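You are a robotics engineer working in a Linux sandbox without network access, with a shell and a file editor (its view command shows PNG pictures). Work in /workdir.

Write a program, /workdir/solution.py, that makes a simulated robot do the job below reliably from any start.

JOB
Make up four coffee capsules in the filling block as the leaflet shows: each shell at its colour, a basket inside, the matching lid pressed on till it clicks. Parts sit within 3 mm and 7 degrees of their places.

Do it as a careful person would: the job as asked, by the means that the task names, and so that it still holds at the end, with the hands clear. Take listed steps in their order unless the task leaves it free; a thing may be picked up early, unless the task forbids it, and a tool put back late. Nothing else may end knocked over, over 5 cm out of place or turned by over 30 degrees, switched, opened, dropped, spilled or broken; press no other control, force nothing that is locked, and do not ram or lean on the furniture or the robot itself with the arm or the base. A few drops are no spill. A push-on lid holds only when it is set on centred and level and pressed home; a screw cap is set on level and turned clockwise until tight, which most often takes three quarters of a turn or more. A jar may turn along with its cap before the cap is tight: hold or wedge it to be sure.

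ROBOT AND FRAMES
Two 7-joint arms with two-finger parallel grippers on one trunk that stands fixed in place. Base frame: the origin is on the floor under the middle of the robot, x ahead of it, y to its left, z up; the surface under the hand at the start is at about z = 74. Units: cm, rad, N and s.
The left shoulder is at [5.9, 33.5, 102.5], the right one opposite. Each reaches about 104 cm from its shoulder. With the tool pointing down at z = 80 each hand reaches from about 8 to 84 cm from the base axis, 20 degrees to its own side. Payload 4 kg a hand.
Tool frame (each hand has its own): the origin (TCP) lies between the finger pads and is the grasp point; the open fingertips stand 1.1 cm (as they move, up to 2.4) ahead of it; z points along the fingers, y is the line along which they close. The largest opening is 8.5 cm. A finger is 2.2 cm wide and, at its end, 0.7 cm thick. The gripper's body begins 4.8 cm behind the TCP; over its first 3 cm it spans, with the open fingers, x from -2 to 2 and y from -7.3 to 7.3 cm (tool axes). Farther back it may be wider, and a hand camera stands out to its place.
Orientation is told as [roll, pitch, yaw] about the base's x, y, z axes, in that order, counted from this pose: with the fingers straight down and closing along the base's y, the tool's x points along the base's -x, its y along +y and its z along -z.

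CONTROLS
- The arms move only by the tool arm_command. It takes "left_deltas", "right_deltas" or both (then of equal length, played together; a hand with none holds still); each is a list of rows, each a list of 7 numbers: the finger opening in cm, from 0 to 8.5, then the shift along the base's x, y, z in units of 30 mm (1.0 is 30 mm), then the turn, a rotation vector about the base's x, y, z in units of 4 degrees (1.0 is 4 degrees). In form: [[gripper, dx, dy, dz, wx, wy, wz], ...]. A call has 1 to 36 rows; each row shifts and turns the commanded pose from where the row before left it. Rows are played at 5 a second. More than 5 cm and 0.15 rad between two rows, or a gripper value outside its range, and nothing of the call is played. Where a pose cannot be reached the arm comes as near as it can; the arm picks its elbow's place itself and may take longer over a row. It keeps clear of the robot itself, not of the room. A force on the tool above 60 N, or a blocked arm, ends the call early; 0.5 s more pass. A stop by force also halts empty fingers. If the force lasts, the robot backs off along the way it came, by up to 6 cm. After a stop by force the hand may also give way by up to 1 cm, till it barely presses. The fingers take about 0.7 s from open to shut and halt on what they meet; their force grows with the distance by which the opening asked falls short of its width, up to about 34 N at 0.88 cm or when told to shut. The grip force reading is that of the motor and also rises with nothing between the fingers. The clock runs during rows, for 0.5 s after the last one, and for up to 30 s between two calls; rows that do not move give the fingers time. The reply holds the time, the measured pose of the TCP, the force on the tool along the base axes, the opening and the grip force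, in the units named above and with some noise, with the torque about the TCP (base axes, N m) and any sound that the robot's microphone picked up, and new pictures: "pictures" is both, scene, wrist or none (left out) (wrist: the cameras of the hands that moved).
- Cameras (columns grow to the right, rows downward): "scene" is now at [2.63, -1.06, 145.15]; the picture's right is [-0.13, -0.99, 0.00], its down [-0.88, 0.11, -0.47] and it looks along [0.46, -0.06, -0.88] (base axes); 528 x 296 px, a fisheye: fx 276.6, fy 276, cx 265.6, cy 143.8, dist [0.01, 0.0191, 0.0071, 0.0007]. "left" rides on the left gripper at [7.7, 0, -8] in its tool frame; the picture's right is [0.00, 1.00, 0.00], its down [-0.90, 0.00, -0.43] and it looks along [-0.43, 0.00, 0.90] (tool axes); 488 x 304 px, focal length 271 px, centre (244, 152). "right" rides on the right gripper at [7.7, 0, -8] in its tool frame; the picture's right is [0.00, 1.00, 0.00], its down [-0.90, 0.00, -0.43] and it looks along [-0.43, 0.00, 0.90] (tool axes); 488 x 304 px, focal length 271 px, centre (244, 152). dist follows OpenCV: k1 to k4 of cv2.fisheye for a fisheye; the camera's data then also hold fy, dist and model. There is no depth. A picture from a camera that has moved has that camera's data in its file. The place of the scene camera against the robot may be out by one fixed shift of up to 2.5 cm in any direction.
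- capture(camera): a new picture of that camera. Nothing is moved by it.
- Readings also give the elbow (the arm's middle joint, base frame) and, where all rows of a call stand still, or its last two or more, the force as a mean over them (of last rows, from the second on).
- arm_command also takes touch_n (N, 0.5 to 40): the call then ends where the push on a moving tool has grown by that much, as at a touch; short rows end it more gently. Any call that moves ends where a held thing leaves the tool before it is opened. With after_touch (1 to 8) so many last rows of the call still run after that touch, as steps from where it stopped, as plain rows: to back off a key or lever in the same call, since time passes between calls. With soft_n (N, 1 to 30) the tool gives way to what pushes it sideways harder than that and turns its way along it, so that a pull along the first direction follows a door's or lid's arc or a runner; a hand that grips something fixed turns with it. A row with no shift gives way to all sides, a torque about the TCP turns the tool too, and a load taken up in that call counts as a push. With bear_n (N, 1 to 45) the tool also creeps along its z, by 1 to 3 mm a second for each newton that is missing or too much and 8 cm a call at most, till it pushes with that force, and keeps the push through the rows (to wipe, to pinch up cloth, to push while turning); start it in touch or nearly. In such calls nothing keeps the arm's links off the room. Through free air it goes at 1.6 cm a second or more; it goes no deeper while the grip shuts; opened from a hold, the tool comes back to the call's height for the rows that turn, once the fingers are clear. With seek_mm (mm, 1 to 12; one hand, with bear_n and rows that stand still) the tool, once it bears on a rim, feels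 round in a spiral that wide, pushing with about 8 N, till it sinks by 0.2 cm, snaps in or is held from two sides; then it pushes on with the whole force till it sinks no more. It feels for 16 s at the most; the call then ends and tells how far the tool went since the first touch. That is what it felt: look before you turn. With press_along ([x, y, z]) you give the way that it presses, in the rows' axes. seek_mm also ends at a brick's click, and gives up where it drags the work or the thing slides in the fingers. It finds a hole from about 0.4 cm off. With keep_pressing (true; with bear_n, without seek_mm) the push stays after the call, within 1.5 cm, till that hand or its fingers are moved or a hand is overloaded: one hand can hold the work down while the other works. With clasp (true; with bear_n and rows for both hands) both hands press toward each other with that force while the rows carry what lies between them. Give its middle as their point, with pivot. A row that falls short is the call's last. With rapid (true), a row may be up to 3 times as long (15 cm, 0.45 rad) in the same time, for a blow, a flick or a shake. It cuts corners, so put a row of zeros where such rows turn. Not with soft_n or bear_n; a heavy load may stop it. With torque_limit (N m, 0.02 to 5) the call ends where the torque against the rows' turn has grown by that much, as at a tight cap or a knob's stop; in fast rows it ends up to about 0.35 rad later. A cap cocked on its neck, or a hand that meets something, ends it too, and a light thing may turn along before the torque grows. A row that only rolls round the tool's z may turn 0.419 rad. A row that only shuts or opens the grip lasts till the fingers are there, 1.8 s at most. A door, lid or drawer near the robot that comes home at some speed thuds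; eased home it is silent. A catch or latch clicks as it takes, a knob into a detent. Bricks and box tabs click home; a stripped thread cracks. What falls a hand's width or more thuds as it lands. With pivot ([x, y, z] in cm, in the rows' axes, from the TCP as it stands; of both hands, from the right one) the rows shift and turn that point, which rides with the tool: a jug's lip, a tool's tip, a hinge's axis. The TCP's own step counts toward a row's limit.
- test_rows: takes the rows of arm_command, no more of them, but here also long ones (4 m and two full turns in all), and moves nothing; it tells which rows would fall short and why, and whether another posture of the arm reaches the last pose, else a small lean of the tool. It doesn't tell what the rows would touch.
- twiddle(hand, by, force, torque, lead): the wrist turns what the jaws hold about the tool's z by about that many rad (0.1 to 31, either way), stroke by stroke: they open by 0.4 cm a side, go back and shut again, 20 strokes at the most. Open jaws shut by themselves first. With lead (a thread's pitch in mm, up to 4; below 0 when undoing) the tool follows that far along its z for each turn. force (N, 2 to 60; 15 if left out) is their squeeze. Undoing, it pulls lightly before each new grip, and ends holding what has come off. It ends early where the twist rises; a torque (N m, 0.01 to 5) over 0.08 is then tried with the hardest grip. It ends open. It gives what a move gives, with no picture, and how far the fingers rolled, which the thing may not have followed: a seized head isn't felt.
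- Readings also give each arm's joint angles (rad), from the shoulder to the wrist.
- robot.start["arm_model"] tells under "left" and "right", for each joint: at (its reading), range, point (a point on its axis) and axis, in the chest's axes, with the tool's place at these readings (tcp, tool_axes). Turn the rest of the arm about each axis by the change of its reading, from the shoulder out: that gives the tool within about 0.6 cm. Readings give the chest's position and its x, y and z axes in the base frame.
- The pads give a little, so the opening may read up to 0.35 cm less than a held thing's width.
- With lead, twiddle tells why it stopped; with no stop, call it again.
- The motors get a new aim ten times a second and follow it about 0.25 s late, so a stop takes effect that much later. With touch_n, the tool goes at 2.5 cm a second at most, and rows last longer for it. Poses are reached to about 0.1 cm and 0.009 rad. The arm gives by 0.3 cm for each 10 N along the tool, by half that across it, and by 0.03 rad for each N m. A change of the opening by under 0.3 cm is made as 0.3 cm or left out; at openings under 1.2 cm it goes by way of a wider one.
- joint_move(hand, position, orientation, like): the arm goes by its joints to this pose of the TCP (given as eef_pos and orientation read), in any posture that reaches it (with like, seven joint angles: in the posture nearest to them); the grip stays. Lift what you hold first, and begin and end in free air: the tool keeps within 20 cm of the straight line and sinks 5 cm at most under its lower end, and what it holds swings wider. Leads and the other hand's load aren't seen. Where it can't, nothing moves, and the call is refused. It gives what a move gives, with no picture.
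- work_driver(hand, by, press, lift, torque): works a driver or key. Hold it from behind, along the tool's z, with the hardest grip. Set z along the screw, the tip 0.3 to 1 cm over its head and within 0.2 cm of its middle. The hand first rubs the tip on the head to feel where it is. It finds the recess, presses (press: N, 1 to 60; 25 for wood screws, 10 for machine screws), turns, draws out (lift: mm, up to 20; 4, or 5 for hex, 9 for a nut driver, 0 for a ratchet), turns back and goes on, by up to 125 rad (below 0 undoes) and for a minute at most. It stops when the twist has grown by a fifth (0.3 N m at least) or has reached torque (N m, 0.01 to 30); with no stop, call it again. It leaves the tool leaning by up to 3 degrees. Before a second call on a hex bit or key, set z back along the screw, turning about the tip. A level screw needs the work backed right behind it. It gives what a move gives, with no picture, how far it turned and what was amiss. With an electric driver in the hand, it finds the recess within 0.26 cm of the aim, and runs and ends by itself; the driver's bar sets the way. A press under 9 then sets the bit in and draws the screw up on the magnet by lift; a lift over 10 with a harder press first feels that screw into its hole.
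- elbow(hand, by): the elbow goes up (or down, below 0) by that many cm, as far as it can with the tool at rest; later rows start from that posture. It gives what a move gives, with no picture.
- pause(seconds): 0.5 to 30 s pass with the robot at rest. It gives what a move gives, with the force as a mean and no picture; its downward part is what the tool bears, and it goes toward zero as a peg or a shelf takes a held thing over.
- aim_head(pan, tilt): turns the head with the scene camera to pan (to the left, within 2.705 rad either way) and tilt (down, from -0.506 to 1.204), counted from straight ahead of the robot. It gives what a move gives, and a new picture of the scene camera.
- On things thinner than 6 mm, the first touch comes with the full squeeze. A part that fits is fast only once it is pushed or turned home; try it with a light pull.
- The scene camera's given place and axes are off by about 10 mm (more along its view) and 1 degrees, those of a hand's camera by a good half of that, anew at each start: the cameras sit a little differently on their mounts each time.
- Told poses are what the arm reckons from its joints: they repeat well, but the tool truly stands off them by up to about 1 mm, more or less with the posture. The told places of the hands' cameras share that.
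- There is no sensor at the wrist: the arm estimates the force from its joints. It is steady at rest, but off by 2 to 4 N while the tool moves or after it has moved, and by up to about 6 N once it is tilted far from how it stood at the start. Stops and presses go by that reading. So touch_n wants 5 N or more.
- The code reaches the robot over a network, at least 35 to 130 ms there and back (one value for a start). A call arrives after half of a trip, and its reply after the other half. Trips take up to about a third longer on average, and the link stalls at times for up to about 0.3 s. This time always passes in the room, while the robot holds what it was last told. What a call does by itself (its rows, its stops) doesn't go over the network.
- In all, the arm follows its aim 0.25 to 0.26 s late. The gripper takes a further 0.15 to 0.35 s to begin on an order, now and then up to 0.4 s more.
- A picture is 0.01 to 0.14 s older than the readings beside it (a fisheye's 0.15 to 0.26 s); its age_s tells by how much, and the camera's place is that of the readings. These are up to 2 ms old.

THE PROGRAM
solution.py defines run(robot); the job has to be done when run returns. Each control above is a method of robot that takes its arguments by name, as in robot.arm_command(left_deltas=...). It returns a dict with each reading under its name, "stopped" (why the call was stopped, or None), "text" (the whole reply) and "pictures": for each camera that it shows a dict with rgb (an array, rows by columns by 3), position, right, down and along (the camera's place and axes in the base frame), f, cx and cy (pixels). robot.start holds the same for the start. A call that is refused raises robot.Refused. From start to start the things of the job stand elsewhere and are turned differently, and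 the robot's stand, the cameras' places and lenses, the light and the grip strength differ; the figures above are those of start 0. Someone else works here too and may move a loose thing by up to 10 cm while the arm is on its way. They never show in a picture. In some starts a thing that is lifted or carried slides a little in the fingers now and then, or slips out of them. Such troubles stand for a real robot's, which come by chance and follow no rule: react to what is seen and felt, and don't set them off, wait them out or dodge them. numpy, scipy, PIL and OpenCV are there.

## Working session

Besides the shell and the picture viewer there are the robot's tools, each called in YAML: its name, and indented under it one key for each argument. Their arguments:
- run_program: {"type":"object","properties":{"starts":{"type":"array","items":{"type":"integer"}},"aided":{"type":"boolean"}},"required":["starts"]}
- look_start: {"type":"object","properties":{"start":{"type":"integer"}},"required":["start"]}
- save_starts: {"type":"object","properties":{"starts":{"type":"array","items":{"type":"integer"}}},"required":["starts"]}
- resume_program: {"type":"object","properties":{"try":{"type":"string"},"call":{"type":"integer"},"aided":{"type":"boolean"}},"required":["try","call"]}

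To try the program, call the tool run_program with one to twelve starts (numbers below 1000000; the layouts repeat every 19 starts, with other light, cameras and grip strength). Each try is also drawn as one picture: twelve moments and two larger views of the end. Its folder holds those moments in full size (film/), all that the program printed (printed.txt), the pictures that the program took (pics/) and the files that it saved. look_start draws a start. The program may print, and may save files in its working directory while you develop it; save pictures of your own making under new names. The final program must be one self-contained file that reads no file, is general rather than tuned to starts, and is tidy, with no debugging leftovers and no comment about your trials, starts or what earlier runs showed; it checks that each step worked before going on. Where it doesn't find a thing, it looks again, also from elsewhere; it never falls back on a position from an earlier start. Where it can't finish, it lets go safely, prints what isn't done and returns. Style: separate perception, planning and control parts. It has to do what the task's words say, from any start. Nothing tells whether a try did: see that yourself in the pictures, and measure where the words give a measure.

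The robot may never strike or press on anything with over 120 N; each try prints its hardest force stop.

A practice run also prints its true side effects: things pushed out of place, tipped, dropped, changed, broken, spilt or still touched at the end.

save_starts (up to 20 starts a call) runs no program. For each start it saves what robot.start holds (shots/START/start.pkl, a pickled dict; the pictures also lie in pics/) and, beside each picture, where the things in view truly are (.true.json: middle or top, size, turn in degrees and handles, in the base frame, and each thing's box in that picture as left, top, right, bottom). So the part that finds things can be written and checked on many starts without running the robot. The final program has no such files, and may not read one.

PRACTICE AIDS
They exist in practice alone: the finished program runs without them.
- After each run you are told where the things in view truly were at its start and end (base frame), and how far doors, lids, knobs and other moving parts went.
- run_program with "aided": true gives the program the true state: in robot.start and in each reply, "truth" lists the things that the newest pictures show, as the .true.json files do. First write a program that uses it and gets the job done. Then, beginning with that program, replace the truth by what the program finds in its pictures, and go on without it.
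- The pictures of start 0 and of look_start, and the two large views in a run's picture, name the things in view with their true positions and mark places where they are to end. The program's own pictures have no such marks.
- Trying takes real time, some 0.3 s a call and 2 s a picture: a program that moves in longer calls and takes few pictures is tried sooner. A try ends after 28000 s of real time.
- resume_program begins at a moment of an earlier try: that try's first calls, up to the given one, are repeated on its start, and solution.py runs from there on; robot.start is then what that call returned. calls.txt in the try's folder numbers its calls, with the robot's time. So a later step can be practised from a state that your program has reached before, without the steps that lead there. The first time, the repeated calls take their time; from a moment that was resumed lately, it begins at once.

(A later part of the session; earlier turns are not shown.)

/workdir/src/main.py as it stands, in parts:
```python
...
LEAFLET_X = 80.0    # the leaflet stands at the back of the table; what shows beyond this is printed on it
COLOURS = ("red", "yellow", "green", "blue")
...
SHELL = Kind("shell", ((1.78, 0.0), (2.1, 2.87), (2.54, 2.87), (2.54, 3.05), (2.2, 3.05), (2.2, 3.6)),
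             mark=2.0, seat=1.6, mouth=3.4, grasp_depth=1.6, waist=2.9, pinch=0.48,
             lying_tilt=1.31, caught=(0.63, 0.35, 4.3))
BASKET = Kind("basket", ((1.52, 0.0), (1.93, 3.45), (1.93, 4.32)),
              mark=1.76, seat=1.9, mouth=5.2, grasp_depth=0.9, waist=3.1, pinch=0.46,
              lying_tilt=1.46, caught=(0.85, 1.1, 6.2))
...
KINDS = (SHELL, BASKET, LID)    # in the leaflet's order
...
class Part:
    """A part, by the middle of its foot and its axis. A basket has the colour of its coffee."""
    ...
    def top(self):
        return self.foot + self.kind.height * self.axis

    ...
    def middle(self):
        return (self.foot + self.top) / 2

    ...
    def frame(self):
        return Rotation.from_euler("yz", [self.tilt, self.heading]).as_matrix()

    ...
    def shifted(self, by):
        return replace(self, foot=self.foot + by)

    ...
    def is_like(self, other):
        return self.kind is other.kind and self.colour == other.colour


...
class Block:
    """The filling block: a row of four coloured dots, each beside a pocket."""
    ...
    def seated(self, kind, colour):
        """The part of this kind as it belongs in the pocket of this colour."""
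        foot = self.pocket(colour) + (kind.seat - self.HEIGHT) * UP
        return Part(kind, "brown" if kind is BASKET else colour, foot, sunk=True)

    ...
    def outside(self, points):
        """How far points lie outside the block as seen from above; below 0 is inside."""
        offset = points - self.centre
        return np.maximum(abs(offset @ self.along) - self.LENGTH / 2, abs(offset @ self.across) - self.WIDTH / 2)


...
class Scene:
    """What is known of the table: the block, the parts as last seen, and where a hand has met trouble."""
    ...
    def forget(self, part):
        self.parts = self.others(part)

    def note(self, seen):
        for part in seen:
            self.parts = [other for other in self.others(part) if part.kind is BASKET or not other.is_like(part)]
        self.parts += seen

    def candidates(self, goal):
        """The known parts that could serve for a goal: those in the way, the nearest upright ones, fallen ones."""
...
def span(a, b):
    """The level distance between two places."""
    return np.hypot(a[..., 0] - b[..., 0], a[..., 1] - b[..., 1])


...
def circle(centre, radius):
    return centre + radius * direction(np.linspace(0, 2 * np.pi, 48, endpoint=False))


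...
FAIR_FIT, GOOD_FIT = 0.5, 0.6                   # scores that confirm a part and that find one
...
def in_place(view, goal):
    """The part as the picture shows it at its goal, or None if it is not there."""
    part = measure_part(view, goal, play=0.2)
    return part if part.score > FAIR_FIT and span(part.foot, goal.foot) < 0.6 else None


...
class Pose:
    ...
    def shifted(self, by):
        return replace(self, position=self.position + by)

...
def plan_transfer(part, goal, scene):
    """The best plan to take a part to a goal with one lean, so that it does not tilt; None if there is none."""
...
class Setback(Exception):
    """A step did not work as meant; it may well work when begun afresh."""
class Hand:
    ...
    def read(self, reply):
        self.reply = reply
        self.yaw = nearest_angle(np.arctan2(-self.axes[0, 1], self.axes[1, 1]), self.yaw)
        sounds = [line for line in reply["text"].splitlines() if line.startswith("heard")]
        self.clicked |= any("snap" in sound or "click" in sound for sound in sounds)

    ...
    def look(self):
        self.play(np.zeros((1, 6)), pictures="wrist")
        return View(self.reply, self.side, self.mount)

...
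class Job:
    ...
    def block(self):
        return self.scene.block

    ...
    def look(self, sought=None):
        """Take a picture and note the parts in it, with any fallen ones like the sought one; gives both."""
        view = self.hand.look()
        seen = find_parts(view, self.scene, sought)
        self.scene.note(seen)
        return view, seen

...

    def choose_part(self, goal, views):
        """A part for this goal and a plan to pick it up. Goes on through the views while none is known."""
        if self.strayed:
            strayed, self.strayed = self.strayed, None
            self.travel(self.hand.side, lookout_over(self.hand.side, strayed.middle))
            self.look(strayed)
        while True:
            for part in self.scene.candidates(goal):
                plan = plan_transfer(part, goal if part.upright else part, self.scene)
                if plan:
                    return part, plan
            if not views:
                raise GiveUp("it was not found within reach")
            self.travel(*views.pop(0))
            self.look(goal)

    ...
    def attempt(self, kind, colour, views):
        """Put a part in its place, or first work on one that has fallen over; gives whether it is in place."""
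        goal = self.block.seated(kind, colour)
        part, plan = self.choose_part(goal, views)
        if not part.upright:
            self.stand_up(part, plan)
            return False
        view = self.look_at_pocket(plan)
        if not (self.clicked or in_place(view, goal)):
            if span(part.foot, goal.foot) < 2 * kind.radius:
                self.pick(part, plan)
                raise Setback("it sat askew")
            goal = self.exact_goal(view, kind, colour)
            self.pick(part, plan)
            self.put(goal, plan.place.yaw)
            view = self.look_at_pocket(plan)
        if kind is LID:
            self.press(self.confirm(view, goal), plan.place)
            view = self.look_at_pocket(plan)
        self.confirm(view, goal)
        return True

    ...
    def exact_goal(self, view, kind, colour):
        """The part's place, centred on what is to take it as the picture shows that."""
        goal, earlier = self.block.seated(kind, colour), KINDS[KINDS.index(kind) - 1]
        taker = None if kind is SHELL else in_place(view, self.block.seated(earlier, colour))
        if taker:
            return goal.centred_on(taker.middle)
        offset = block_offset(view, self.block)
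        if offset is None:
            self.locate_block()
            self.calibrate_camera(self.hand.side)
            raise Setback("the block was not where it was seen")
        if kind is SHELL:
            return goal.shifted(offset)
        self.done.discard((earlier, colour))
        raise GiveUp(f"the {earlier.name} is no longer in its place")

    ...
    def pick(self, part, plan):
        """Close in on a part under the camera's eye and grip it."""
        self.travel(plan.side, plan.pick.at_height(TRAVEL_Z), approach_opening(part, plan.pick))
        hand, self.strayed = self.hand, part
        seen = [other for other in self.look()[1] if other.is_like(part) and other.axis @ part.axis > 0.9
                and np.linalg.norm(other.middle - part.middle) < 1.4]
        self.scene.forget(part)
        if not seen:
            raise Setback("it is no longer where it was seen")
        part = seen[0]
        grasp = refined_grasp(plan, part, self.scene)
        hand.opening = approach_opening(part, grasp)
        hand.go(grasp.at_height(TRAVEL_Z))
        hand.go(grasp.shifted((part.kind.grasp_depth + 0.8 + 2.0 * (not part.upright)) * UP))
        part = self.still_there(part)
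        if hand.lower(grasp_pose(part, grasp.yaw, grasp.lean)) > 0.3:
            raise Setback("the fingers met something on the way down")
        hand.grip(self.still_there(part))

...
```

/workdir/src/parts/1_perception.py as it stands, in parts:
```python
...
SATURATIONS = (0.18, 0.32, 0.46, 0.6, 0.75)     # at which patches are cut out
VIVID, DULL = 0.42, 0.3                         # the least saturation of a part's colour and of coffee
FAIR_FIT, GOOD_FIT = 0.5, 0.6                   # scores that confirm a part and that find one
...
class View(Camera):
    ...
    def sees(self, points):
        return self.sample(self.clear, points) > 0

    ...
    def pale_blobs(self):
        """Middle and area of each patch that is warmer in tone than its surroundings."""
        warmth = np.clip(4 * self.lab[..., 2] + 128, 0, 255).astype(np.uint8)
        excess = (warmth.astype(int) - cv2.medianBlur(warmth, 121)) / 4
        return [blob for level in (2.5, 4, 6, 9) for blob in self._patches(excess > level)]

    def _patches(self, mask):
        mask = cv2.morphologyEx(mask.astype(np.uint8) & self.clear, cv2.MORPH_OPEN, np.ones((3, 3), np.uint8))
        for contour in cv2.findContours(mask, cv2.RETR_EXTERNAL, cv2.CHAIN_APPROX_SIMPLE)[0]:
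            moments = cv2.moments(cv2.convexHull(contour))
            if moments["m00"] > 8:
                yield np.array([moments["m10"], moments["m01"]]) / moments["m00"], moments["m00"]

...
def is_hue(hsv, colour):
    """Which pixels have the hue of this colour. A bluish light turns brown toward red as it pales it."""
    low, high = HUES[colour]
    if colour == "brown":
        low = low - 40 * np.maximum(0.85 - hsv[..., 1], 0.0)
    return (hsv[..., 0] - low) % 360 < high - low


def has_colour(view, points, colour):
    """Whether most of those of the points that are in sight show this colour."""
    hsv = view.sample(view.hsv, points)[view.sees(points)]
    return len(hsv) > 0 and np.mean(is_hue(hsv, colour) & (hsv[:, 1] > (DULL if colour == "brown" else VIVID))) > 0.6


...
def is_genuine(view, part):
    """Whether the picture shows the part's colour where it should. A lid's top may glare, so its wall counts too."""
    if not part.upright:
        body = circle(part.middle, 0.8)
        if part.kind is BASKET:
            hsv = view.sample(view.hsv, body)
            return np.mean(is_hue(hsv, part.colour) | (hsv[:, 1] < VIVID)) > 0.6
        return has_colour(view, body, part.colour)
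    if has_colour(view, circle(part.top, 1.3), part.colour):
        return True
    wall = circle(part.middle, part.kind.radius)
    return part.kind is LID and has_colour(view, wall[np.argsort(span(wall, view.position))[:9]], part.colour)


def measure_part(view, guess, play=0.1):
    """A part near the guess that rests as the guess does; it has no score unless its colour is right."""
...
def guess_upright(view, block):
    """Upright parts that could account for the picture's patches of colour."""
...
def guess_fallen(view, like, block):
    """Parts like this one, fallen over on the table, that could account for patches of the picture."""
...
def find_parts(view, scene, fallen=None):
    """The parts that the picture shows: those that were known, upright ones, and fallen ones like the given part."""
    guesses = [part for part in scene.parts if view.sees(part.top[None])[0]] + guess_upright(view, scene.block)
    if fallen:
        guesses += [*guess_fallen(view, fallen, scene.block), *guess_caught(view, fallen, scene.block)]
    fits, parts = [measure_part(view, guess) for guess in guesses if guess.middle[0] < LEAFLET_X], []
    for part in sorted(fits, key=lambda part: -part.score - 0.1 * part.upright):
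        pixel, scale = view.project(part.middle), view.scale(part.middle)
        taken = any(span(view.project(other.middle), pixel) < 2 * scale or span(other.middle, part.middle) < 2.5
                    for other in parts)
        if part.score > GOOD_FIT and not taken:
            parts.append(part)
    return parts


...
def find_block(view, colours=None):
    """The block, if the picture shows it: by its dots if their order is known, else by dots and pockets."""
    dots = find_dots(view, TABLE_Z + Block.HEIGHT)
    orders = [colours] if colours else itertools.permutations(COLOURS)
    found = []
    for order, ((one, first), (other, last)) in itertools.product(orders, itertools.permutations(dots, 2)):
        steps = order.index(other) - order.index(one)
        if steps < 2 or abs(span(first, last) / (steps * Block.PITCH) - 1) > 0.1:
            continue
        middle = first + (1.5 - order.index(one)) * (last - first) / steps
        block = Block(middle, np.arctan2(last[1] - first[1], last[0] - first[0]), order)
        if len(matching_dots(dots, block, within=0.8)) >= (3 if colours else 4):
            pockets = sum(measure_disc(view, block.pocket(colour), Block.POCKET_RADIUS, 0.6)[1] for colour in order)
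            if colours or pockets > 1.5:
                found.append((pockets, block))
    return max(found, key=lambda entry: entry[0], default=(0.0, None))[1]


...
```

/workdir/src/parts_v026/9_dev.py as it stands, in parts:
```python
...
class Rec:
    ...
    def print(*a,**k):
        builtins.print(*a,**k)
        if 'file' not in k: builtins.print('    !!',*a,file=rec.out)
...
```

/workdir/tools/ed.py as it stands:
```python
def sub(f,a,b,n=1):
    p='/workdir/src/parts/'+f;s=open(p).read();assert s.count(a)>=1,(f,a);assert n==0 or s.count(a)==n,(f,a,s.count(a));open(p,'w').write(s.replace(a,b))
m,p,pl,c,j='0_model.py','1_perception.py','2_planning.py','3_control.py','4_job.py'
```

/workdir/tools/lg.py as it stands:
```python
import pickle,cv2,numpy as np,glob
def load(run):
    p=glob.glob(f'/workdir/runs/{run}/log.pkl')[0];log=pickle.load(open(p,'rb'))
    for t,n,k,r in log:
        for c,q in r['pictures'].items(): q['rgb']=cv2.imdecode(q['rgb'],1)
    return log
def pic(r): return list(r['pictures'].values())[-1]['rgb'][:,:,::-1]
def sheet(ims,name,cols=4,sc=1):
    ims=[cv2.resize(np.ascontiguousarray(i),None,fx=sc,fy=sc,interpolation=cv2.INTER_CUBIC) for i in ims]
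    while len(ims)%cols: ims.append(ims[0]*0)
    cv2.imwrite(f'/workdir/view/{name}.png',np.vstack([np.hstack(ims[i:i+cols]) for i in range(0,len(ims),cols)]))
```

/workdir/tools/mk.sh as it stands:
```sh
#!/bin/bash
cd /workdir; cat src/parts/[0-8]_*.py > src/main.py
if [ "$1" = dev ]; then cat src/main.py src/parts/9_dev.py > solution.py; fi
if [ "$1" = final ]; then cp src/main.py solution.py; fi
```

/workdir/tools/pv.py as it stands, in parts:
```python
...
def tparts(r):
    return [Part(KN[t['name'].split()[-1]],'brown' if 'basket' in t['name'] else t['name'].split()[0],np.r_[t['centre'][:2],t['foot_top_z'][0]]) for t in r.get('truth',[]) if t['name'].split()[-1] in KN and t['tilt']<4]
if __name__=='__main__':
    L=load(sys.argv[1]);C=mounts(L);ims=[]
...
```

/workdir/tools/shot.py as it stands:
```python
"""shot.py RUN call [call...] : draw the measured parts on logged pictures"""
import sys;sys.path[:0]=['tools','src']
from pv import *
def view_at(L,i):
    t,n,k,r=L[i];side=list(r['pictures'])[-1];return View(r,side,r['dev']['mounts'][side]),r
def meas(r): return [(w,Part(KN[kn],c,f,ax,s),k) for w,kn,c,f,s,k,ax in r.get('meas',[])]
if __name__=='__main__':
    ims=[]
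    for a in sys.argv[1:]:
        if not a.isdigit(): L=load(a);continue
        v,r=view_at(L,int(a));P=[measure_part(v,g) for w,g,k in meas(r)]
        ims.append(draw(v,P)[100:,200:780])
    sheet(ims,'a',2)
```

View /workdir/view/a.png

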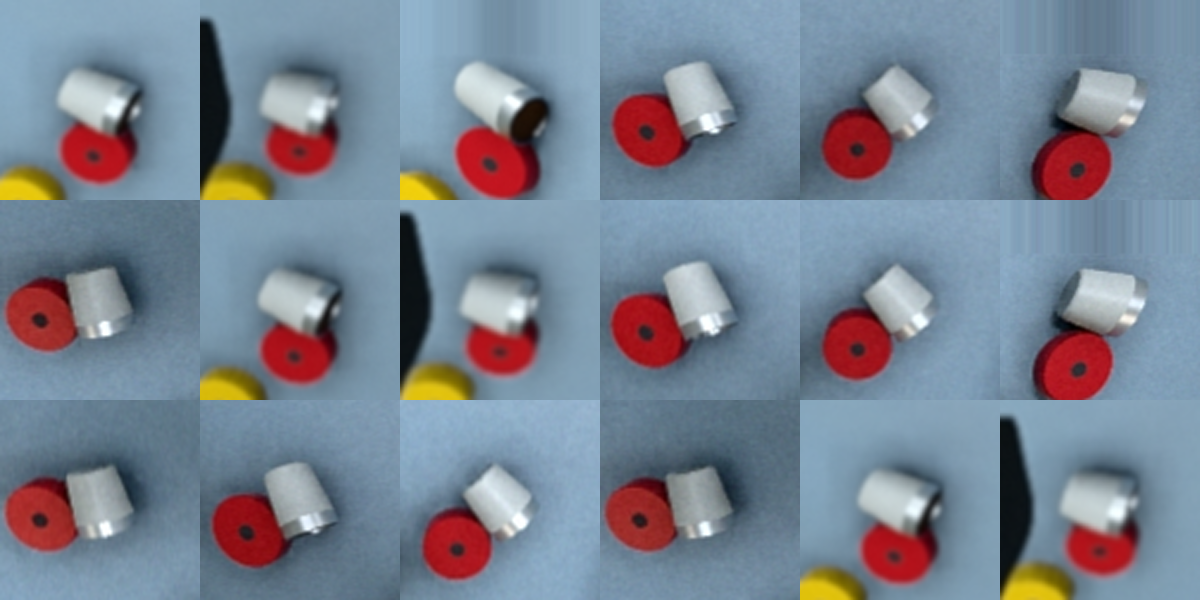

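```bash
cd /workdir && cat > /tmp/v8.py <<'E'
import sys;sys.path[:0]=['tools','src']
from shot import *
import collections
res=collections.Counter();rng=np.random.RandomState(0)
for run in sys.argv[1:]:
  L=load(run);seenk=collections.Counter()
  for i,(tag,name,kw,r) in enumerate(L):
    if not(r.get('pictures') and 'choose_part' in tag): continue
    for t in [t for t in r.get('truth') or [] if 'basket' in t['name'] and t['centre'][2]<77 and t['tilt']>60]:
        v,_=view_at(L,i);C=np.array(t['centre']);b=Block(*r['dev']['block'])
        key=tuple(C.round(0))
        if v.sees(circle(C,3)).mean()<.95 or seenk[key]>=4: continue
        seenk[key]+=1
        like=Part(BASKET,'brown',C);G=[g for g in guess_fallen(v,like,b) if span(g.middle,C)<3 and not g.propped]
        F=sorted([measure_part(v,g) for g in G],key=lambda p:-p.score)[:1]
        ok=bool(F and F[0].score>.6 and span(F[0].middle,C)<.8)
        res[t['tilt']>170,'ok' if ok and abs(np.degrees(F[0].tilt)-t['tilt'])<20 else 'wrong pose' if ok else 'miss']+=1
print(sorted(res.items()))
E
R="028_start9 028_start11 028_start12 028_start14 027_start8 027_start10 025_start5 025_start9 024_start4"; python3 /tmp/v8.py $R
python3 - <<'E'
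import sys;sys.path[:0]=['tools']
from ed import *
sub(p,'''        """Middle and area of each patch that is warmer in tone than its surroundings."""''','''        """Middle and area of each patch that is warmer in tone than its surroundings, but not gaily coloured."""''')
sub(p,'''        return [blob for level in (2.5, 4, 6, 9) for blob in self._patches(excess > level)]''','''        plain = (self.hsv[..., 1] < VIVID) | is_hue(self.hsv, "brown")
        return [blob for level in (2.5, 4, 6, 9) for blob in self._patches(plain & (excess > level))]''')
sub(p,'''def has_colour(view, points, colour):''','''def has_colour(view, points, colour, saturation=VIVID):''')
sub(p,'''(hsv[:, 1] > (DULL if colour == "brown" else VIVID))) > 0.6''','''(hsv[:, 1] > saturation)) > 0.6''')
sub(p,'''circle(part.top, 1.3), part.colour):''','''circle(part.top, 1.3), part.colour, VIVID if part.kind is SHELL else DULL):''')
sub(p,'''# the least saturation of a part's colour and of coffee''','''# the least saturation of a part's colour; of coffee or in glare''')
sub(p,'''        body = circle(part.middle, 0.8)''','''        body = part.middle + circle(0.0, 1.2) @ part.frame.T''')
sub(p,'''block, within=0.8)) >=''','''block, within=1.2)) >=''')
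sub(p,'''    guesses = [part for part in scene.parts if view.sees(part.top[None])[0]] + guess_upright(view, scene.block)
''','''    known = [part for part in scene.parts if view.sees(part.top[None])[0]]
    guesses = known + guess_upright(view, scene.block)
''')
sub(p,'''    fits, parts = [measure_part(view, guess) for guess in guesses if guess.middle[0] < LEAFLET_X], []
    for part in sorted(fits, key=lambda part: -part.score - 0.1 * part.upright):
''','''    fits = [(measure_part(view, guess), 0.1 * guess.upright + 0.03 * (guess in known))
            for guess in guesses if guess.middle[0] < LEAFLET_X]
    parts = []
    for part, _ in sorted(fits, key=lambda fit: -fit[0].score - fit[1]):
''')
sub(j,'''        seen = [other for other in self.look()[1] if other.is_like(part) and other.axis @ part.axis > 0.9
                and np.linalg.norm(other.middle - part.middle) < 1.4]
        self.scene.forget(part)
        if not seen:
            raise Setback("it is no longer where it was seen")
        part = seen[0]
''','''        _, seen = self.look(None if part.upright else part)
        same = [other for other in seen if other.is_like(part) and other.axis @ part.axis > 0.9
                and np.linalg.norm(other.middle - part.middle) < 1.4]
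        self.scene.forget(part)
        if not same:
            self.scene.note(seen)
            raise Setback("it is no longer where it was seen")
        part = same[0]
''')
sub(j,'''            if span(part.foot, goal.foot) < 2 * kind.radius:''','''            if self.block.outside(part.middle) < 0.5:''')
sub(j,'"it sat askew"','"it sat askew on the block"')
sub(j,'''        self.done.discard((earlier, colour))
''','''        if any(part.propped for part in self.look(goal)[1]):
            raise Setback("one like it hangs in the way")
        self.done.discard((earlier, colour))
''')
E
tools/mk.sh; python3 /tmp/v8.py $R
```

```text
[((False, 'miss'), 11), ((False, 'ok'), 55), ((True, 'miss'), 4), ((True, 'ok'), 20)]
[((False, 'miss'), 6), ((False, 'ok'), 60), ((True, 'miss'), 4), ((True, 'ok'), 20)]
```

```bash
cd /workdir && cat > tools/margins.py <<'E'
import sys,re,glob,collections,numpy as np
S=collections.defaultdict(list)
for pre in sys.argv[1:]:
  for f in sorted(glob.glob(f'/workdir/runs/{pre}*/trace.txt')):
    L=open(f).read().split('\n');name=f.split('/')[-2]
    for i,l in enumerate(L):
        m=re.match(r'(\d+) \S+ (\w+) (\w+) pick/look/look \w \[([\d.-]+), ([\d.-]+)',l)
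        if m and L[i+1].startswith('    P'):
            c=[(np.hypot(float(x)-float(m[4]),float(y)-float(m[5])),float(s)) for k,x,y,s in re.findall(r"'\w\w\.(\w) \[ *([\d.-]+) +([\d.-]+) +[\d.-]+ *\] ([\d.]+)'",L[i+1]) if k==m[3][0]]
            if c and min(c)[0]<3: S['pick',m[3]].append((min(c)[1],name,m[1]))
        m=re.match(r'    M (\w+) (\w+) score ([\d.]+)',l)
        if m and float(m[3])>.3 and 'tilt 0.' in l:
            k=i
            while L[k].startswith(' '): k-=1
            if m[1]!='in_place' or 'look_at_pocket' in L[k]: S[m[1],m[2]].append((float(m[3]),name,L[k].split()[0]))
for k,v in sorted(S.items()):
    v.sort();print(k,len(v),np.percentile([x[0] for x in v],[1,5,50]).round(2),' '.join('%.2f@%s:%s'%(a,b.replace('_start','/'),c) for a,b,c in v[:4]))
E
python3 tools/margins.py 021 022 023 024 027 028
```

```text
('held', 'basket') 219 [0.83 0.9  0.95] 0.81@021/12:314 0.83@023/104:257 0.83@023/104:259 0.83@028/14:373
('held', 'lid') 217 [0.95 0.96 0.99] 0.95@022/107:276 0.95@022/109:243 0.95@024/0:680 0.95@028/11:911
('held', 'shell') 240 [0.7  0.75 0.88] 0.68@022/107:109 0.69@028/13:261 0.70@022/108:141 0.70@024/4:222
('in_place', 'basket') 258 [0.69 0.87 0.9 ] 0.45@028/14:895 0.48@027/9:329 0.48@028/14:888 0.85@027/9:626
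('in_place', 'lid') 214 [0.88 0.9  0.96] 0.87@023/104:492 0.88@022/101:312 0.88@023/104:484 0.88@028/11:606
('in_place', 'shell') 261 [0.43 0.78 0.96] 0.38@024/4:103 0.41@024/4:95 0.42@024/4:73 0.43@024/4:120
('pick', 'basket') 147 [0.77 0.8  0.87] 0.77@022/103:144 0.77@028/13:271 0.78@028/14:897 0.78@028/9:315
('pick', 'lid') 141 [0.79 0.82 0.93] 0.78@027/8:725 0.78@028/11:777 0.80@028/13:581 0.82@022/103:323
('pick', 'shell') 171 [0.78 0.82 0.91] 0.70@027/10:724 0.78@022/101:149 0.78@024/1:196 0.80@027/10:227
('still_there', 'basket') 286 [0.71 0.77 0.85] 0.34@023/7:90 0.60@021/3:90 0.64@023/104:88 0.72@021/12:66
('still_there', 'lid') 280 [0.84 0.87 0.93] 0.81@022/103:326 0.81@028/11:902 0.82@028/14:615 0.85@022/107:298
('still_there', 'shell') 344 [0.71 0.75 0.89] 0.66@024/1:199 0.68@023/7:56 0.70@022/103:104 0.70@023/7:54
```

```bash
cd /workdir && for f in runs/02[1-8]*/trace.txt; do awk -v f=$f '/^[0-9]/{c=$1;t=$5} /M in_place/{ if (t ~ /look_at_pocket/ && $5>0.47 && $5<0.8) print f,c,$0}' $f; done | sed 's/runs.//; s/.trace.txt//; s/ *M in_place//' | cut -c1-130
```

```text
025_start5 187 shell score 0.57 moved [-0.24  0.29  0.06] tilt 0.0 err [ 0.09  0.27 -0.84] 36
025_start5 187 shell score 0.57 moved [-0.24  0.29  0.06] tilt 0.0 err [ 0.09  0.27 -0.84] 36
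025_start5 262 shell score 0.57 moved [-0.06  0.38  0.02] tilt 0.0 err [ 0.27  0.36 -0.89] 36
025_start5 517 shell score 0.73 moved [ 0.08  0.23 -0.07] tilt 0.0 err [ 0.16  0.1  -0.07] 0
025_start8 163 shell score 0.48 moved [-0.24 -0.34  0.04] tilt 0.0 err [-0.1  -0.46 -0.75] 34
027_start9 329 basket score 0.48 moved [-0.32 -0.69  0.02] tilt 0.0
028_start11 378 shell score 0.77 moved [ 0.16  0.09 -0.04] tilt 0.0 err [ 0.09 -0.   -0.05] 0
028_start11 508 shell score 0.50 moved [ 0.03  0.1  -0.08] tilt 0.0 err [ 0.02  0.03 -0.08] 0
028_start11 693 shell score 0.74 moved [ 0.11  0.09 -0.02] tilt 0.0 err [ 0.1   0.02 -0.02] 0
028_start11 693 shell score 0.74 moved [ 0.11  0.09 -0.02] tilt 0.0 err [ 0.1   0.02 -0.02] 0
028_start11 753 shell score 0.72 moved [ 0.1   0.12 -0.06] tilt 0.0 err [ 0.09  0.05 -0.06] 0
028_start12 354 shell score 0.76 moved [-0.04 -0.03 -0.01] tilt 0.0 err [-0.    0.11 -0.01] 0
028_start12 365 shell score 0.76 moved [-0.15 -0.22 -0.02] tilt 0.0 err [-0.1  -0.08 -0.02] 0
028_start12 383 shell score 0.70 moved [-0.13 -0.25 -0.04] tilt 0.0 err [-0.09 -0.11 -0.04] 0
028_start13 266 shell score 0.78 moved [ 0.04 -0.   -0.05] tilt 0.0 err [-0.11 -0.04 -0.04] 0
028_start13 390 shell score 0.76 moved [ 0.08 -0.13 -0.05] tilt 0.0 err [-0.05 -0.17 -0.05] 0
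028_start14 888 basket score 0.48 moved [-0.48 -0.48  0.02] tilt 0.0
```

```bash
cd /workdir && python3 - <<'E'
import sys;sys.path[:0]=['tools']
from ed import *
sub(p,'''    return part if part.score > FAIR_FIT and span(part.foot, goal.foot) < 0.6 else None''','''    return part if part.score > GOOD_FIT and span(part.foot, goal.foot) < 0.6 else None''')
E
tools/mk.sh dev; python3 -m py_compile solution.py; awk 'length>120{print FNR": "length}' src/main.py
```

```text
(no output)
```

run_program:
  starts: [1032,1014,1042,1044,1076,1055,1050,1061]
  aided: true

```text
start 1032: the program ran to its end; ended at 539 s after 352 calls; force stops 0; side effects: none; picture: runs/033_start1032/film.png
truly, at the start (base frame, cm): filling block middle [57.3, 13.0, 75.7], turned 94.0 degrees; red capsule shell middle [63.9, 36.7, 75.8], turned 20.0 degrees; filled coffee basket middle [71.7, 27.2, 76.2], turned -103.0 degrees; yellow capsule shell middle [51.3, 36.6, 75.8], turned 86.0 degrees; filled coffee basket middle [69.8, 20.2, 76.2], turned -54.0 degrees; green capsule shell middle [72.2, 48.3, 75.8], turned 111.0 degrees; filled coffee basket middle [67.9, 7.6, 76.2], turned -40.0 degrees; blue capsule shell middle [37.1, 40.5, 75.8], turned 139.0 degrees; filled coffee basket middle [73.0, -1.3, 76.2], turned -171.0 degrees; red capsule lid middle [53.4, -10.9, 75.0], turned 85.0 degrees; yellow capsule lid middle [47.7, -18.7, 75.0], turned -33.0 degrees; green capsule lid middle [45.9, 6.3, 75.0], turned -30.0 degrees; blue capsule lid middle [63.5, -13.0, 75.0], turned -36.0 degrees
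truly, at the end (base frame, cm): filling block middle [57.3, 13.0, 75.7], turned 94.0 degrees; green capsule shell middle [56.8, 16.7, 77.4], turned 111.0 degrees; blue capsule shell middle [56.2, 24.2, 77.4], turned 139.0 degrees; red capsule lid middle [57.8, 1.8, 79.6], turned 94.0 degrees; yellow capsule lid middle [57.3, 9.2, 79.6], turned -13.0 degrees; green capsule lid middle [56.8, 16.7, 79.8], turned -13.0 degrees; blue capsule lid middle [56.2, 24.2, 79.6], turned 21.0 degrees
all four capsules are made up
calls 353 sim 539.4 cpu 39

start 1014: the program ran to its end; ended at 704 s after 416 calls; force stops 0; side effects: none; picture: runs/033_start1014/film.png
truly, at the start (base frame, cm): filling block middle [54.8, -0.6, 75.7], turned -90.0 degrees; red capsule shell middle [58.9, 24.7, 75.8], turned -88.0 degrees; filled coffee basket middle [72.6, 15.0, 76.2], turned 171.0 degrees; yellow capsule shell middle [38.3, 10.3, 75.8], turned 56.0 degrees; filled coffee basket middle [65.6, -2.1, 76.2], turned -171.0 degrees; green capsule shell middle [60.1, 33.6, 75.8], turned -159.0 degrees; filled coffee basket middle [72.0, 0.0, 76.2], turned -16.0 degrees; blue capsule shell middle [46.5, 21.4, 75.8], turned 133.0 degrees; filled coffee basket middle [73.3, -9.9, 76.2], turned -67.0 degrees; red capsule lid middle [66.1, -22.8, 75.0], turned -29.0 degrees; yellow capsule lid middle [71.6, -36.7, 75.0], turned -15.0 degrees; green capsule lid middle [43.4, -28.7, 75.0], turned 53.0 degrees; blue capsule lid middle [44.4, -19.9, 75.0], turned -95.0 degrees; leaflet middle [90.7, 11.1, 87.3], turned -100.0 degrees
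truly, at the end (base frame, cm): filling block middle [54.8, -0.6, 75.7], turned -90.0 degrees; filled coffee basket middle [55.1, -11.9, 78.0], turned -162.0 degrees; yellow capsule shell middle [55.0, 3.2, 77.4], turned 94.0 degrees; green capsule shell middle [55.0, -4.3, 77.4], turned -158.0 degrees; filled coffee basket middle [55.0, 3.1, 78.0], turned -20.0 degrees; blue capsule shell middle [55.0, -11.9, 77.4], turned 152.0 degrees; filled coffee basket middle [55.0, -4.2, 78.0], turned -55.0 degrees; red capsule lid middle [55.1, 10.7, 79.6], turned -4.0 degrees; yellow capsule lid middle [55.0, 3.2, 79.8], turned 23.0 degrees; green capsule lid middle [55.0, -4.3, 79.6], turned 102.0 degrees; blue capsule lid middle [55.1, -11.9, 79.8], turned -90.0 degrees
basket of the blue capsule: the basket is not between the fingers
lid of the green capsule: the lid is not between the fingers
all four capsules are made up
calls 417 sim 704.4 cpu 49

start 1042: the program ran to its end; ended at 568 s after 347 calls; force stops 0; side effects: none; picture: runs/033_start1042/film.png
truly, at the start (base frame, cm): filling block middle [49.8, 17.6, 75.7], turned -94.0 degrees; red capsule shell middle [65.4, 41.0, 75.8], turned 37.0 degrees; filled coffee basket middle [65.4, 29.6, 76.2], turned -76.0 degrees; yellow capsule shell middle [44.6, 41.5, 75.8], turned -78.0 degrees; filled coffee basket middle [66.5, 20.5, 76.2], turned 51.0 degrees; green capsule shell middle [56.3, 43.5, 75.8], turned -91.0 degrees; filled coffee basket middle [59.1, 6.2, 76.2], turned -92.0 degrees; blue capsule shell middle [56.5, 52.6, 75.8], turned -178.0 degrees; filled coffee basket middle [65.2, 13.8, 76.2], turned 108.0 degrees; red capsule lid middle [49.3, -14.0, 75.0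], turned 4.0 degrees; yellow capsule lid middle [63.5, -22.9, 75.0], turned -101.0 degrees; green capsule lid middle [40.3, -4.7, 75.0], turned -143.0 degrees; blue capsule lid middle [66.9, -2.0, 75.0], turned 178.0 degrees; leaflet middle [86.5, 23.1, 87.3], turned -92.0 degrees
truly, at the end (base frame, cm): filling block middle [49.8, 17.6, 75.7], turned -94.0 degrees; red capsule shell middle [51.0, 28.8, 77.4], turned 30.0 degrees; yellow capsule shell middle [50.3, 21.4, 77.4], turned -89.0 degrees; green capsule shell middle [49.9, 13.8, 77.4], turned -99.0 degrees; blue capsule shell middle [49.3, 6.3, 77.4], turned 164.0 degrees; red capsule lid middle [51.0, 28.8, 79.6], turned 46.0 degrees; yellow capsule lid middle [50.4, 21.4, 79.8], turned -49.0 degrees; green capsule lid middle [49.9, 13.8, 79.6], turned -119.0 degrees; blue capsule lid middle [49.4, 6.4, 79.8], turned -150.0 degrees
all four capsules are made up
calls 348 sim 567.5 cpu 37

start 1044: the program ran to its end; ended at 532 s after 346 calls; force stops 0; side effects: none; picture: runs/033_start1044/film.png
truly, at the start (base frame, cm): filling block middle [54.9, 10.4, 75.7], turned -84.0 degrees; red capsule shell middle [58.8, 31.2, 75.8], turned 21.0 degrees; filled coffee basket middle [71.4, 21.2, 76.2], turned 16.0 degrees; yellow capsule shell middle [37.4, 31.3, 75.8], turned -67.0 degrees; filled coffee basket middle [72.6, 14.6, 76.2], turned -99.0 degrees; green capsule shell middle [70.7, 32.3, 75.8], turned -42.0 degrees; filled coffee basket middle [68.6, 4.2, 76.2], turned -83.0 degrees; blue capsule shell middle [43.1, 46.1, 75.8], turned 42.0 degrees; filled coffee basket middle [72.4, -5.8, 76.2], turned -56.0 degrees; red capsule lid middle [54.2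, -27.6, 75.0], turned -98.0 degrees; yellow capsule lid middle [68.3, -23.7, 75.0], turned -42.0 degrees; green capsule lid middle [36.6, -8.5, 75.0], turned -7.0 degrees; blue capsule lid middle [63.4, -11.4, 75.0], turned -102.0 degrees
truly, at the end (base frame, cm): filling block middle [54.9, 10.4, 75.7], turned -84.0 degrees; red capsule shell middle [54.1, 21.6, 77.4], turned 33.0 degrees; filled coffee basket middle [54.0, 21.6, 78.0], turned 14.0 degrees; yellow capsule shell middle [54.9, 14.1, 77.4], turned -49.0 degrees; filled coffee basket middle [55.6, 6.7, 78.0], turned -111.0 degrees; green capsule shell middle [55.6, 6.7, 77.4], turned -30.0 degrees; filled coffee basket middle [54.8, 14.1, 78.0], turned -79.0 degrees; blue capsule shell middle [56.4, -0.8, 77.4], turned 33.0 degrees; red capsule lid middle [54.1, 21.6, 79.6], turned -50.0 degrees; yellow capsule lid middle [54.9, 14.1, 79.6], turned -12.0 degrees; green capsule lid middle [55.6, 6.7, 79.6], turned -7.0 degrees; blue capsule lid middle [56.4, -0.8, 79.6], turned -91.0 degrees
all four capsules are made up
calls 347 sim 532.5 cpu 35

start 1076: the program ran to its end; ended at 571 s after 356 calls; force stops 0; side effects: none; picture: runs/033_start1076/film.png
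truly, at the start (base frame, cm): filling block middle [53.4, 0.3, 75.7], turned -95.0 degrees; red capsule shell middle [57.5, 23.3, 75.8], turned -120.0 degrees; filled coffee basket middle [66.5, 12.2, 76.2], turned 103.0 degrees; yellow capsule shell middle [45.6, 27.1, 75.8], turned 93.0 degrees; filled coffee basket middle [74.6, 15.7, 76.2], turned 162.0 degrees; green capsule shell middle [65.7, 30.0, 75.8], turned 110.0 degrees; filled coffee basket middle [68.0, 6.0, 76.2], turned -86.0 degrees; blue capsule shell middle [45.8, 39.0, 75.8], turned 9.0 degrees; filled coffee basket middle [74.6, -5.5, 76.2], turned 17.0 degrees; red capsule lid middle [43.2, -27.6, 75.0], turned 19.0 degrees; yellow capsule lid middle [62.6, -34.7, 75.0], turned -132.0 degrees; green capsule lid middle [38.6, -17.4, 75.0], turned 97.0 degrees; blue capsule lid middle [72.2, -21.7, 75.0], turned 92.0 degrees
truly, at the end (base frame, cm): filling block middle [53.4, 0.3, 75.7], turned -95.0 degrees; yellow capsule shell middle [54.0, 4.1, 77.4], turned 107.0 degrees; filled coffee basket middle [52.7, -10.9, 78.0], turned 133.0 degrees; green capsule shell middle [53.4, -3.4, 77.4], turned 115.0 degrees; filled coffee basket middle [53.9, 4.0, 78.0], turned -85.0 degrees; blue capsule shell middle [52.7, -10.9, 77.4], turned 3.0 degrees; filled coffee basket middle [53.3, -3.4, 78.0], turned 27.0 degrees; red capsule lid middle [54.6, 11.5, 79.6], turned 57.0 degrees; yellow capsule lid middle [54.0, 4.1, 79.6], turned -80.0 degrees; green capsule lid middle [53.4, -3.4, 79.6], turned 104.0 degrees; blue capsule lid middle [52.7, -10.9, 79.6], turned 108.0 degrees
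basket of the yellow capsule: it has moved
all four capsules are made up
calls 357 sim 571.2 cpu 41

start 1055: the program ran to its end; ended at 562 s after 343 calls; force stops 0; side effects: none; picture: runs/033_start1055/film.png
truly, at the start (base frame, cm): filling block middle [51.0, 4.5, 75.7], turned -90.0 degrees; red capsule shell middle [63.6, 24.2, 75.8], turned -172.0 degrees; filled coffee basket middle [61.9, 5.1, 76.2], turned -1.0 degrees; yellow capsule shell middle [55.0, 28.7, 75.8], turned 6.0 degrees; filled coffee basket middle [61.4, 11.7, 76.2], turned -4.0 degrees; green capsule shell middle [65.2, 36.8, 75.8], turned 132.0 degrees; filled coffee basket middle [65.3, -5.1, 76.2], turned 98.0 degrees; blue capsule shell middle [38.0, 28.8, 75.8], turned -89.0 degrees; filled coffee basket middle [66.3, -16.1, 76.2], turned -134.0 degrees; red capsule lid middle [42.7, -28.1, 75.0], turned 145.0 degrees; yellow capsule lid middle [66.5, -37.1, 75.0], turned 45.0 degrees; green capsule lid middle [39.1, -14.9, 75.0], turned -94.0 degrees; blue capsule lid middle [52.0, -20.2, 75.0], turned -165.0 degrees
truly, at the end (base frame, cm): filling block middle [51.0, 4.5, 75.7], turned -90.0 degrees; red capsule shell middle [51.3, 15.8, 77.4], turned -162.0 degrees; filled coffee basket middle [51.3, 8.3, 78.0], turned -3.0 degrees; yellow capsule shell middle [51.3, 8.3, 77.4], turned 18.0 degrees; filled coffee basket middle [51.3, 15.8, 78.0], turned -3.0 degrees; green capsule shell middle [51.2, 0.7, 77.4], turned 134.0 degrees; blue capsule shell middle [51.2, -6.7, 77.4], turned -75.0 degrees; filled coffee basket middle [51.2, -6.7, 78.0], turned -120.0 degrees; red capsule lid middle [51.3, 15.8, 79.6], turned -169.0 degrees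; yellow capsule lid middle [51.3, 8.3, 79.8], turned 86.0 degrees; green capsule lid middle [51.2, 0.7, 79.6], turned -87.0 degrees; blue capsule lid middle [51.2, -6.7, 79.6], turned -150.0 degrees
all four capsules are made up
calls 344 sim 561.6 cpu 40

start 1050: the program ran to its end; ended at 664 s after 398 calls; force stops 0; side effects: none; picture: runs/033_start1050/film.png
truly, at the start (base frame, cm): filling block middle [50.7, 5.9, 75.7], turned -95.0 degrees; red capsule shell middle [54.9, 28.3, 75.8], turned -87.0 degrees; filled coffee basket middle [63.6, 18.3, 76.2], turned 174.0 degrees; yellow capsule shell middle [40.7, 28.8, 75.8], turned -3.0 degrees; filled coffee basket middle [67.7, 7.2, 76.2], turned 108.0 degrees; green capsule shell middle [68.6, 36.6, 75.8], turned 17.0 degrees; filled coffee basket middle [65.6, 0.2, 76.2], turned -73.0 degrees; blue capsule shell middle [50.4, 46.0, 75.8], turned -1.0 degrees; filled coffee basket middle [57.4, -16.0, 76.2], turned -100.0 degrees; red capsule lid middle [49.4, -31.6, 75.0], turned 171.0 degrees; yellow capsule lid middle [69.6, -19.6, 75.0], turned -126.0 degrees; green capsule lid middle [29.2, -13.4, 75.0], turned -151.0 degrees; blue capsule lid middle [47.8, -18.8, 75.0], turned 95.0 degrees
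truly, at the end (base frame, cm): filling block middle [50.7, 5.9, 75.7], turned -95.0 degrees; red capsule shell middle [52.0, 17.1, 77.4], turned -80.0 degrees; filled coffee basket middle [52.1, 17.2, 78.0], turned 169.0 degrees; yellow capsule shell middle [51.3, 9.6, 77.4], turned 6.0 degrees; filled coffee basket middle [50.7, 2.2, 78.0], turned -154.0 degrees; green capsule shell middle [50.7, 2.1, 77.4], turned 13.0 degrees; filled coffee basket middle [51.3, 9.6, 78.0], turned -85.0 degrees; blue capsule shell middle [50.1, -5.3, 77.4], turned -18.0 degrees; filled coffee basket middle [50.1, -5.3, 78.0], turned -77.0 degrees; red capsule lid middle [52.0, 17.1, 79.6], turned -149.0 degrees; yellow capsule lid middle [51.3, 9.6, 79.6], turned -84.0 degrees; green capsule lid middle [50.7, 2.1, 79.6], turned -159.0 degrees; blue capsule lid middle [50.1, -5.3, 79.6], turned 106.0 degrees
basket of the yellow capsule: the basket is not between the fingers
basket of the blue capsule: it is no longer where it was seen
all four capsules are made up
calls 399 sim 663.8 cpu 52

start 1061: the program ran to its end; ended at 594 s after 365 calls; force stops 0; side effects: none; picture: runs/033_start1061/film.png
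truly, at the start (base frame, cm): filling block middle [49.8, 17.6, 75.7], turned -94.0 degrees; red capsule shell middle [65.4, 41.0, 75.8], turned 37.0 degrees; filled coffee basket middle [65.4, 29.6, 76.2], turned -76.0 degrees; yellow capsule shell middle [44.6, 41.5, 75.8], turned -78.0 degrees; filled coffee basket middle [66.5, 20.5, 76.2], turned 51.0 degrees; green capsule shell middle [56.4, 43.5, 75.8], turned -91.0 degrees; filled coffee basket middle [59.1, 6.2, 76.2], turned -92.0 degrees; blue capsule shell middle [56.5, 52.5, 75.8], turned -178.0 degrees; filled coffee basket middle [65.2, 13.7, 76.2], turned 108.0 degrees; red capsule lid middle [49.3, -14.1, 75.0], turned 4.0 degrees; yellow capsule lid middle [63.4, -22.9, 75.0], turned -101.0 degrees; green capsule lid middle [40.3, -4.7, 75.0], turned -144.0 degrees; blue capsule lid middle [66.9, -2.0, 75.0], turned 178.0 degrees
truly, at the end (base frame, cm): filling block middle [49.8, 17.6, 75.7], turned -94.0 degrees; yellow capsule shell middle [50.3, 21.3, 77.4], turned -89.0 degrees; green capsule shell middle [49.8, 13.8, 77.4], turned -105.0 degrees; blue capsule shell middle [49.2, 6.3, 77.4], turned 166.0 degrees; red capsule lid middle [50.9, 28.7, 79.6], turned 46.0 degrees; yellow capsule lid middle [50.3, 21.3, 79.6], turned -47.0 degrees; green capsule lid middle [49.8, 13.8, 79.6], turned -125.0 degrees; blue capsule lid middle [49.2, 6.3, 79.6], turned 177.0 degrees
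shell of the red capsule: it has moved
all four capsules are made up
calls 366 sim 593.9 cpu 42
```

```bash
cd /workdir && cat > /tmp/v9.py <<'E'
import json,glob,numpy as np,pickle
rows=[]
for s in range(19):
    T={}
    P=[]
    for d in [s]+[x for x in range(1000,1080) if x%19==s]:
        for c in('scene','left','right'):
            for t in json.load(open(f'shots/{d}/pics/000_{c}.true.json'))['things']:
                T[t['name']]=t
                if 'capsule' in t['name'] or 'basket' in t['name']: P.append(t['centre'][:2])
    P=np.array(P);b=T['filling block'];l=T.get('leaflet')
    print(s,'block',b['centre'][:2],b['yaw'],'x %.0f..%.0f y %.0f..%.0f'%(P[:,0].min(),P[:,0].max(),P[:,1].min(),P[:,1].max()),l and (l['centre'],l['yaw'],l['tilt'],l['size']),[k for k in T if not any(w in k for w in('capsule','basket','block','leaflet'))])
E
python3 /tmp/v9.py
cat > /tmp/v10.py <<'E'
import pickle,glob,numpy as np
for r in sorted(glob.glob('runs/0[0-3]*_start*')):
    try: L=pickle.load(open(r+'/log.pkl','rb'))
    except Exception: continue
    if r[5:8] in('024','025','027','028','023'): continue
    first={};got=set()
    for tag,name,kw,rep in L:
        if not rep.get('pictures'): continue
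        for t in rep.get('truth') or []:
            if 'basket' in t['name'] or t['tilt']>3: continue
            c=np.array(t['centre']);k=t['name']
            if c[2]>76: 
                if 'leaflet' not in k: got.add(k)
                continue
            if k in first and k not in got and np.linalg.norm(c-first[k])>1: print(r[5:],k,first[k][:2],'->',(c-first[k])[:2].round(1),tag[-30:]);got.add(k)
            first.setdefault(k,c)
E
python3 /tmp/v10.py | grep -v -E "carry|put" | head -40
```

```text
0 block [53.6, 1.8] -92.0 x 38..73 y -33..38 None []
1 block [59.3, 10.0] -94.0 x 40..78 y -26..41 None []
2 block [51.0, 15.7] -87.0 x 35..70 y -18..43 ([88.3, 12.9, 87.3], -91.0, 0, [42.0, 19.3, 26.5]) []
3 block [56.8, 8.6] -92.0 x 42..71 y -32..42 ([90.2, 8.3, 87.3], -97.0, 0, [42.0, 19.3, 26.5]) []
4 block [56.5, -0.8] -88.0 x 45..74 y -42..37 ([91.4, 5.0, 87.3], -91.0, 0, [42.0, 19.3, 26.5]) []
5 block [50.7, 5.9] -95.0 x 29..70 y -32..46 ([88.2, 5.1, 87.3], -90.0, 0, [42.0, 19.3, 26.5]) []
6 block [57.3, 13.0] 94.0 x 37..73 y -19..48 ([89.5, 15.2, 87.3], -96.0, 0, [42.0, 19.3, 26.5]) []
7 block [54.8, -0.6] -90.0 x 38..73 y -37..34 ([90.7, 11.1, 87.3], -100.0, 0, [42.0, 19.3, 26.5]) []
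8 block [52.9, -0.6] -89.0 x 37..68 y -39..32 ([86.2, 8.4, 87.3], -94.0, 0, [42.0, 19.3, 26.5]) []
9 block [54.2, -5.3] -87.0 x 39..76 y -42..33 ([91.9, 4.3, 87.3], -94.0, 0, [42.0, 19.3, 26.5]) []
10 block [51.0, 4.5] -90.0 x 38..66 y -37..37 ([89.0, -0.2, 87.3], -85.0, 0, [42.0, 19.3, 26.5]) []
11 block [49.5, 7.9] -93.0 x 26..69 y -26..49 ([84.6, 10.9, 87.3], -94.0, 0, [42.0, 19.3, 26.5]) []
12 block [53.4, 0.3] -95.0 x 39..75 y -35..39 None []
13 block [52.5, 9.5] -92.0 x 31..66 y -28..53 ([86.4, 2.0, 87.3], -96.0, 0, [42.0, 19.3, 26.5]) []
14 block [52.2, 5.0] -90.0 x 36..70 y -31..47 ([86.2, 5.8, 87.3], -94.0, 0, [42.0, 19.3, 26.5]) []
15 block [58.2, -3.7] -75.0 x 42..77 y -38..33 ([93.5, -0.8, 87.3], -87.0, 0, [42.0, 19.3, 26.5]) []
16 block [49.8, 17.6] -94.0 x 40..67 y -23..53 ([86.5, 23.1, 87.3], -92.0, 0, [42.0, 19.3, 26.5]) []
17 block [49.5, 6.5] -86.0 x 35..70 y -30..45 ([88.6, 8.0, 87.3], -86.0, 0, [42.0, 19.3, 26.5]) []
18 block [54.9, 10.3] -84.0 x 37..73 y -28..46 None []Traceback (most recent call last):
  File "/tmp/v10.py", line 7, in <module>
    for tag,name,kw,rep in L:
        ^^^^^^^^^^^^^^^
ValueError: not enough values to unpack (expected 4, got 2)
```

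```bash
cd /workdir && cat > tools/mc.py <<'E'
import sys;sys.path[:0]=['tools','src']
from pv import *
import json,collections
LAY=[]
for s in range(19):
    P=[];b=None
    for d in [s]+[x for x in range(1000,1080) if x%19==s]:
        for c in('scene','left','right'):
            T=json.load(open(f'shots/{d}/pics/000_{c}.true.json'))['things']
            b=b or next((t for t in T if 'block' in t['name']),None)
            for q in tparts({'truth':T}):
                if all(span(q.foot,o.foot)>2 for o in P): P.append(q)
    LAY.append((b,P))
def mk(c,yaw):
    a=np.radians(yaw);return Block(np.r_[c[:2],77.4]-3.25*np.array([-np.sin(a),np.cos(a),0]),a,COLOURS)
if __name__=='__main__':
    rng=np.random.RandomState(0);bad=0;N=int(sys.argv[1]);leans=collections.Counter();t0=time.time()
    for n in range(N):
        b,P=LAY[rng.randint(19)];c=np.array([rng.uniform(49,60),rng.uniform(-6,18)]);sh=np.r_[c-b['centre'][:2],0]
        B=mk(c,b['yaw']+rng.uniform(-4,4));parts=[q.shifted(sh) for q in P];S=Scene(B,parts);fails=[]
        for kind in KINDS:
            for col in COLOURS:
                g=B.seated(kind,col);C=S.candidates(g)
                if not C: continue
                for q in C:
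                    pl=plan_transfer(q,g,S)
                    if pl: leans[pl.pick.lean]+=1;S.forget(q);break
                else: fails.append((kind.name,col,C[0].foot[:2].round().tolist(),g.foot[:2].round().tolist(),'relay' if plan_transfer(C[0],C[0],S) else 'OUT'));S.forget(C[0])
        if fails: bad+=1;print(fails)
    print(bad,'of',N,leans,time.time()-t0,[len(P) for _,P in LAY])
E
python3 tools/mc.py 60
```

```text
Still running in the background as job /tmp/bash_jobs.1000/1995025d1524 (pid 7914).
```

```bash
cat /tmp/bash_jobs.1000/1995025d1524/stdout | cut -c1-250; cat /tmp/bash_jobs.1000/1995025d1524/stderr | tail -3
```

```text
[('basket', 'blue', [81.0, -4.0], [59.0, -9.0], 'OUT')]
[('basket', 'blue', [80.0, -1.0], [61.0, -8.0], 'OUT')]
2 of 60 Counter({0.0: 616, 0.1: 65, 0.2: 25, 0.3: 11, -0.1: 1}) 606.0880734920502 [12, 12, 12, 12, 12, 12, 12, 12, 12, 12, 12, 12, 12, 12, 12, 12, 12, 12, 12]
```

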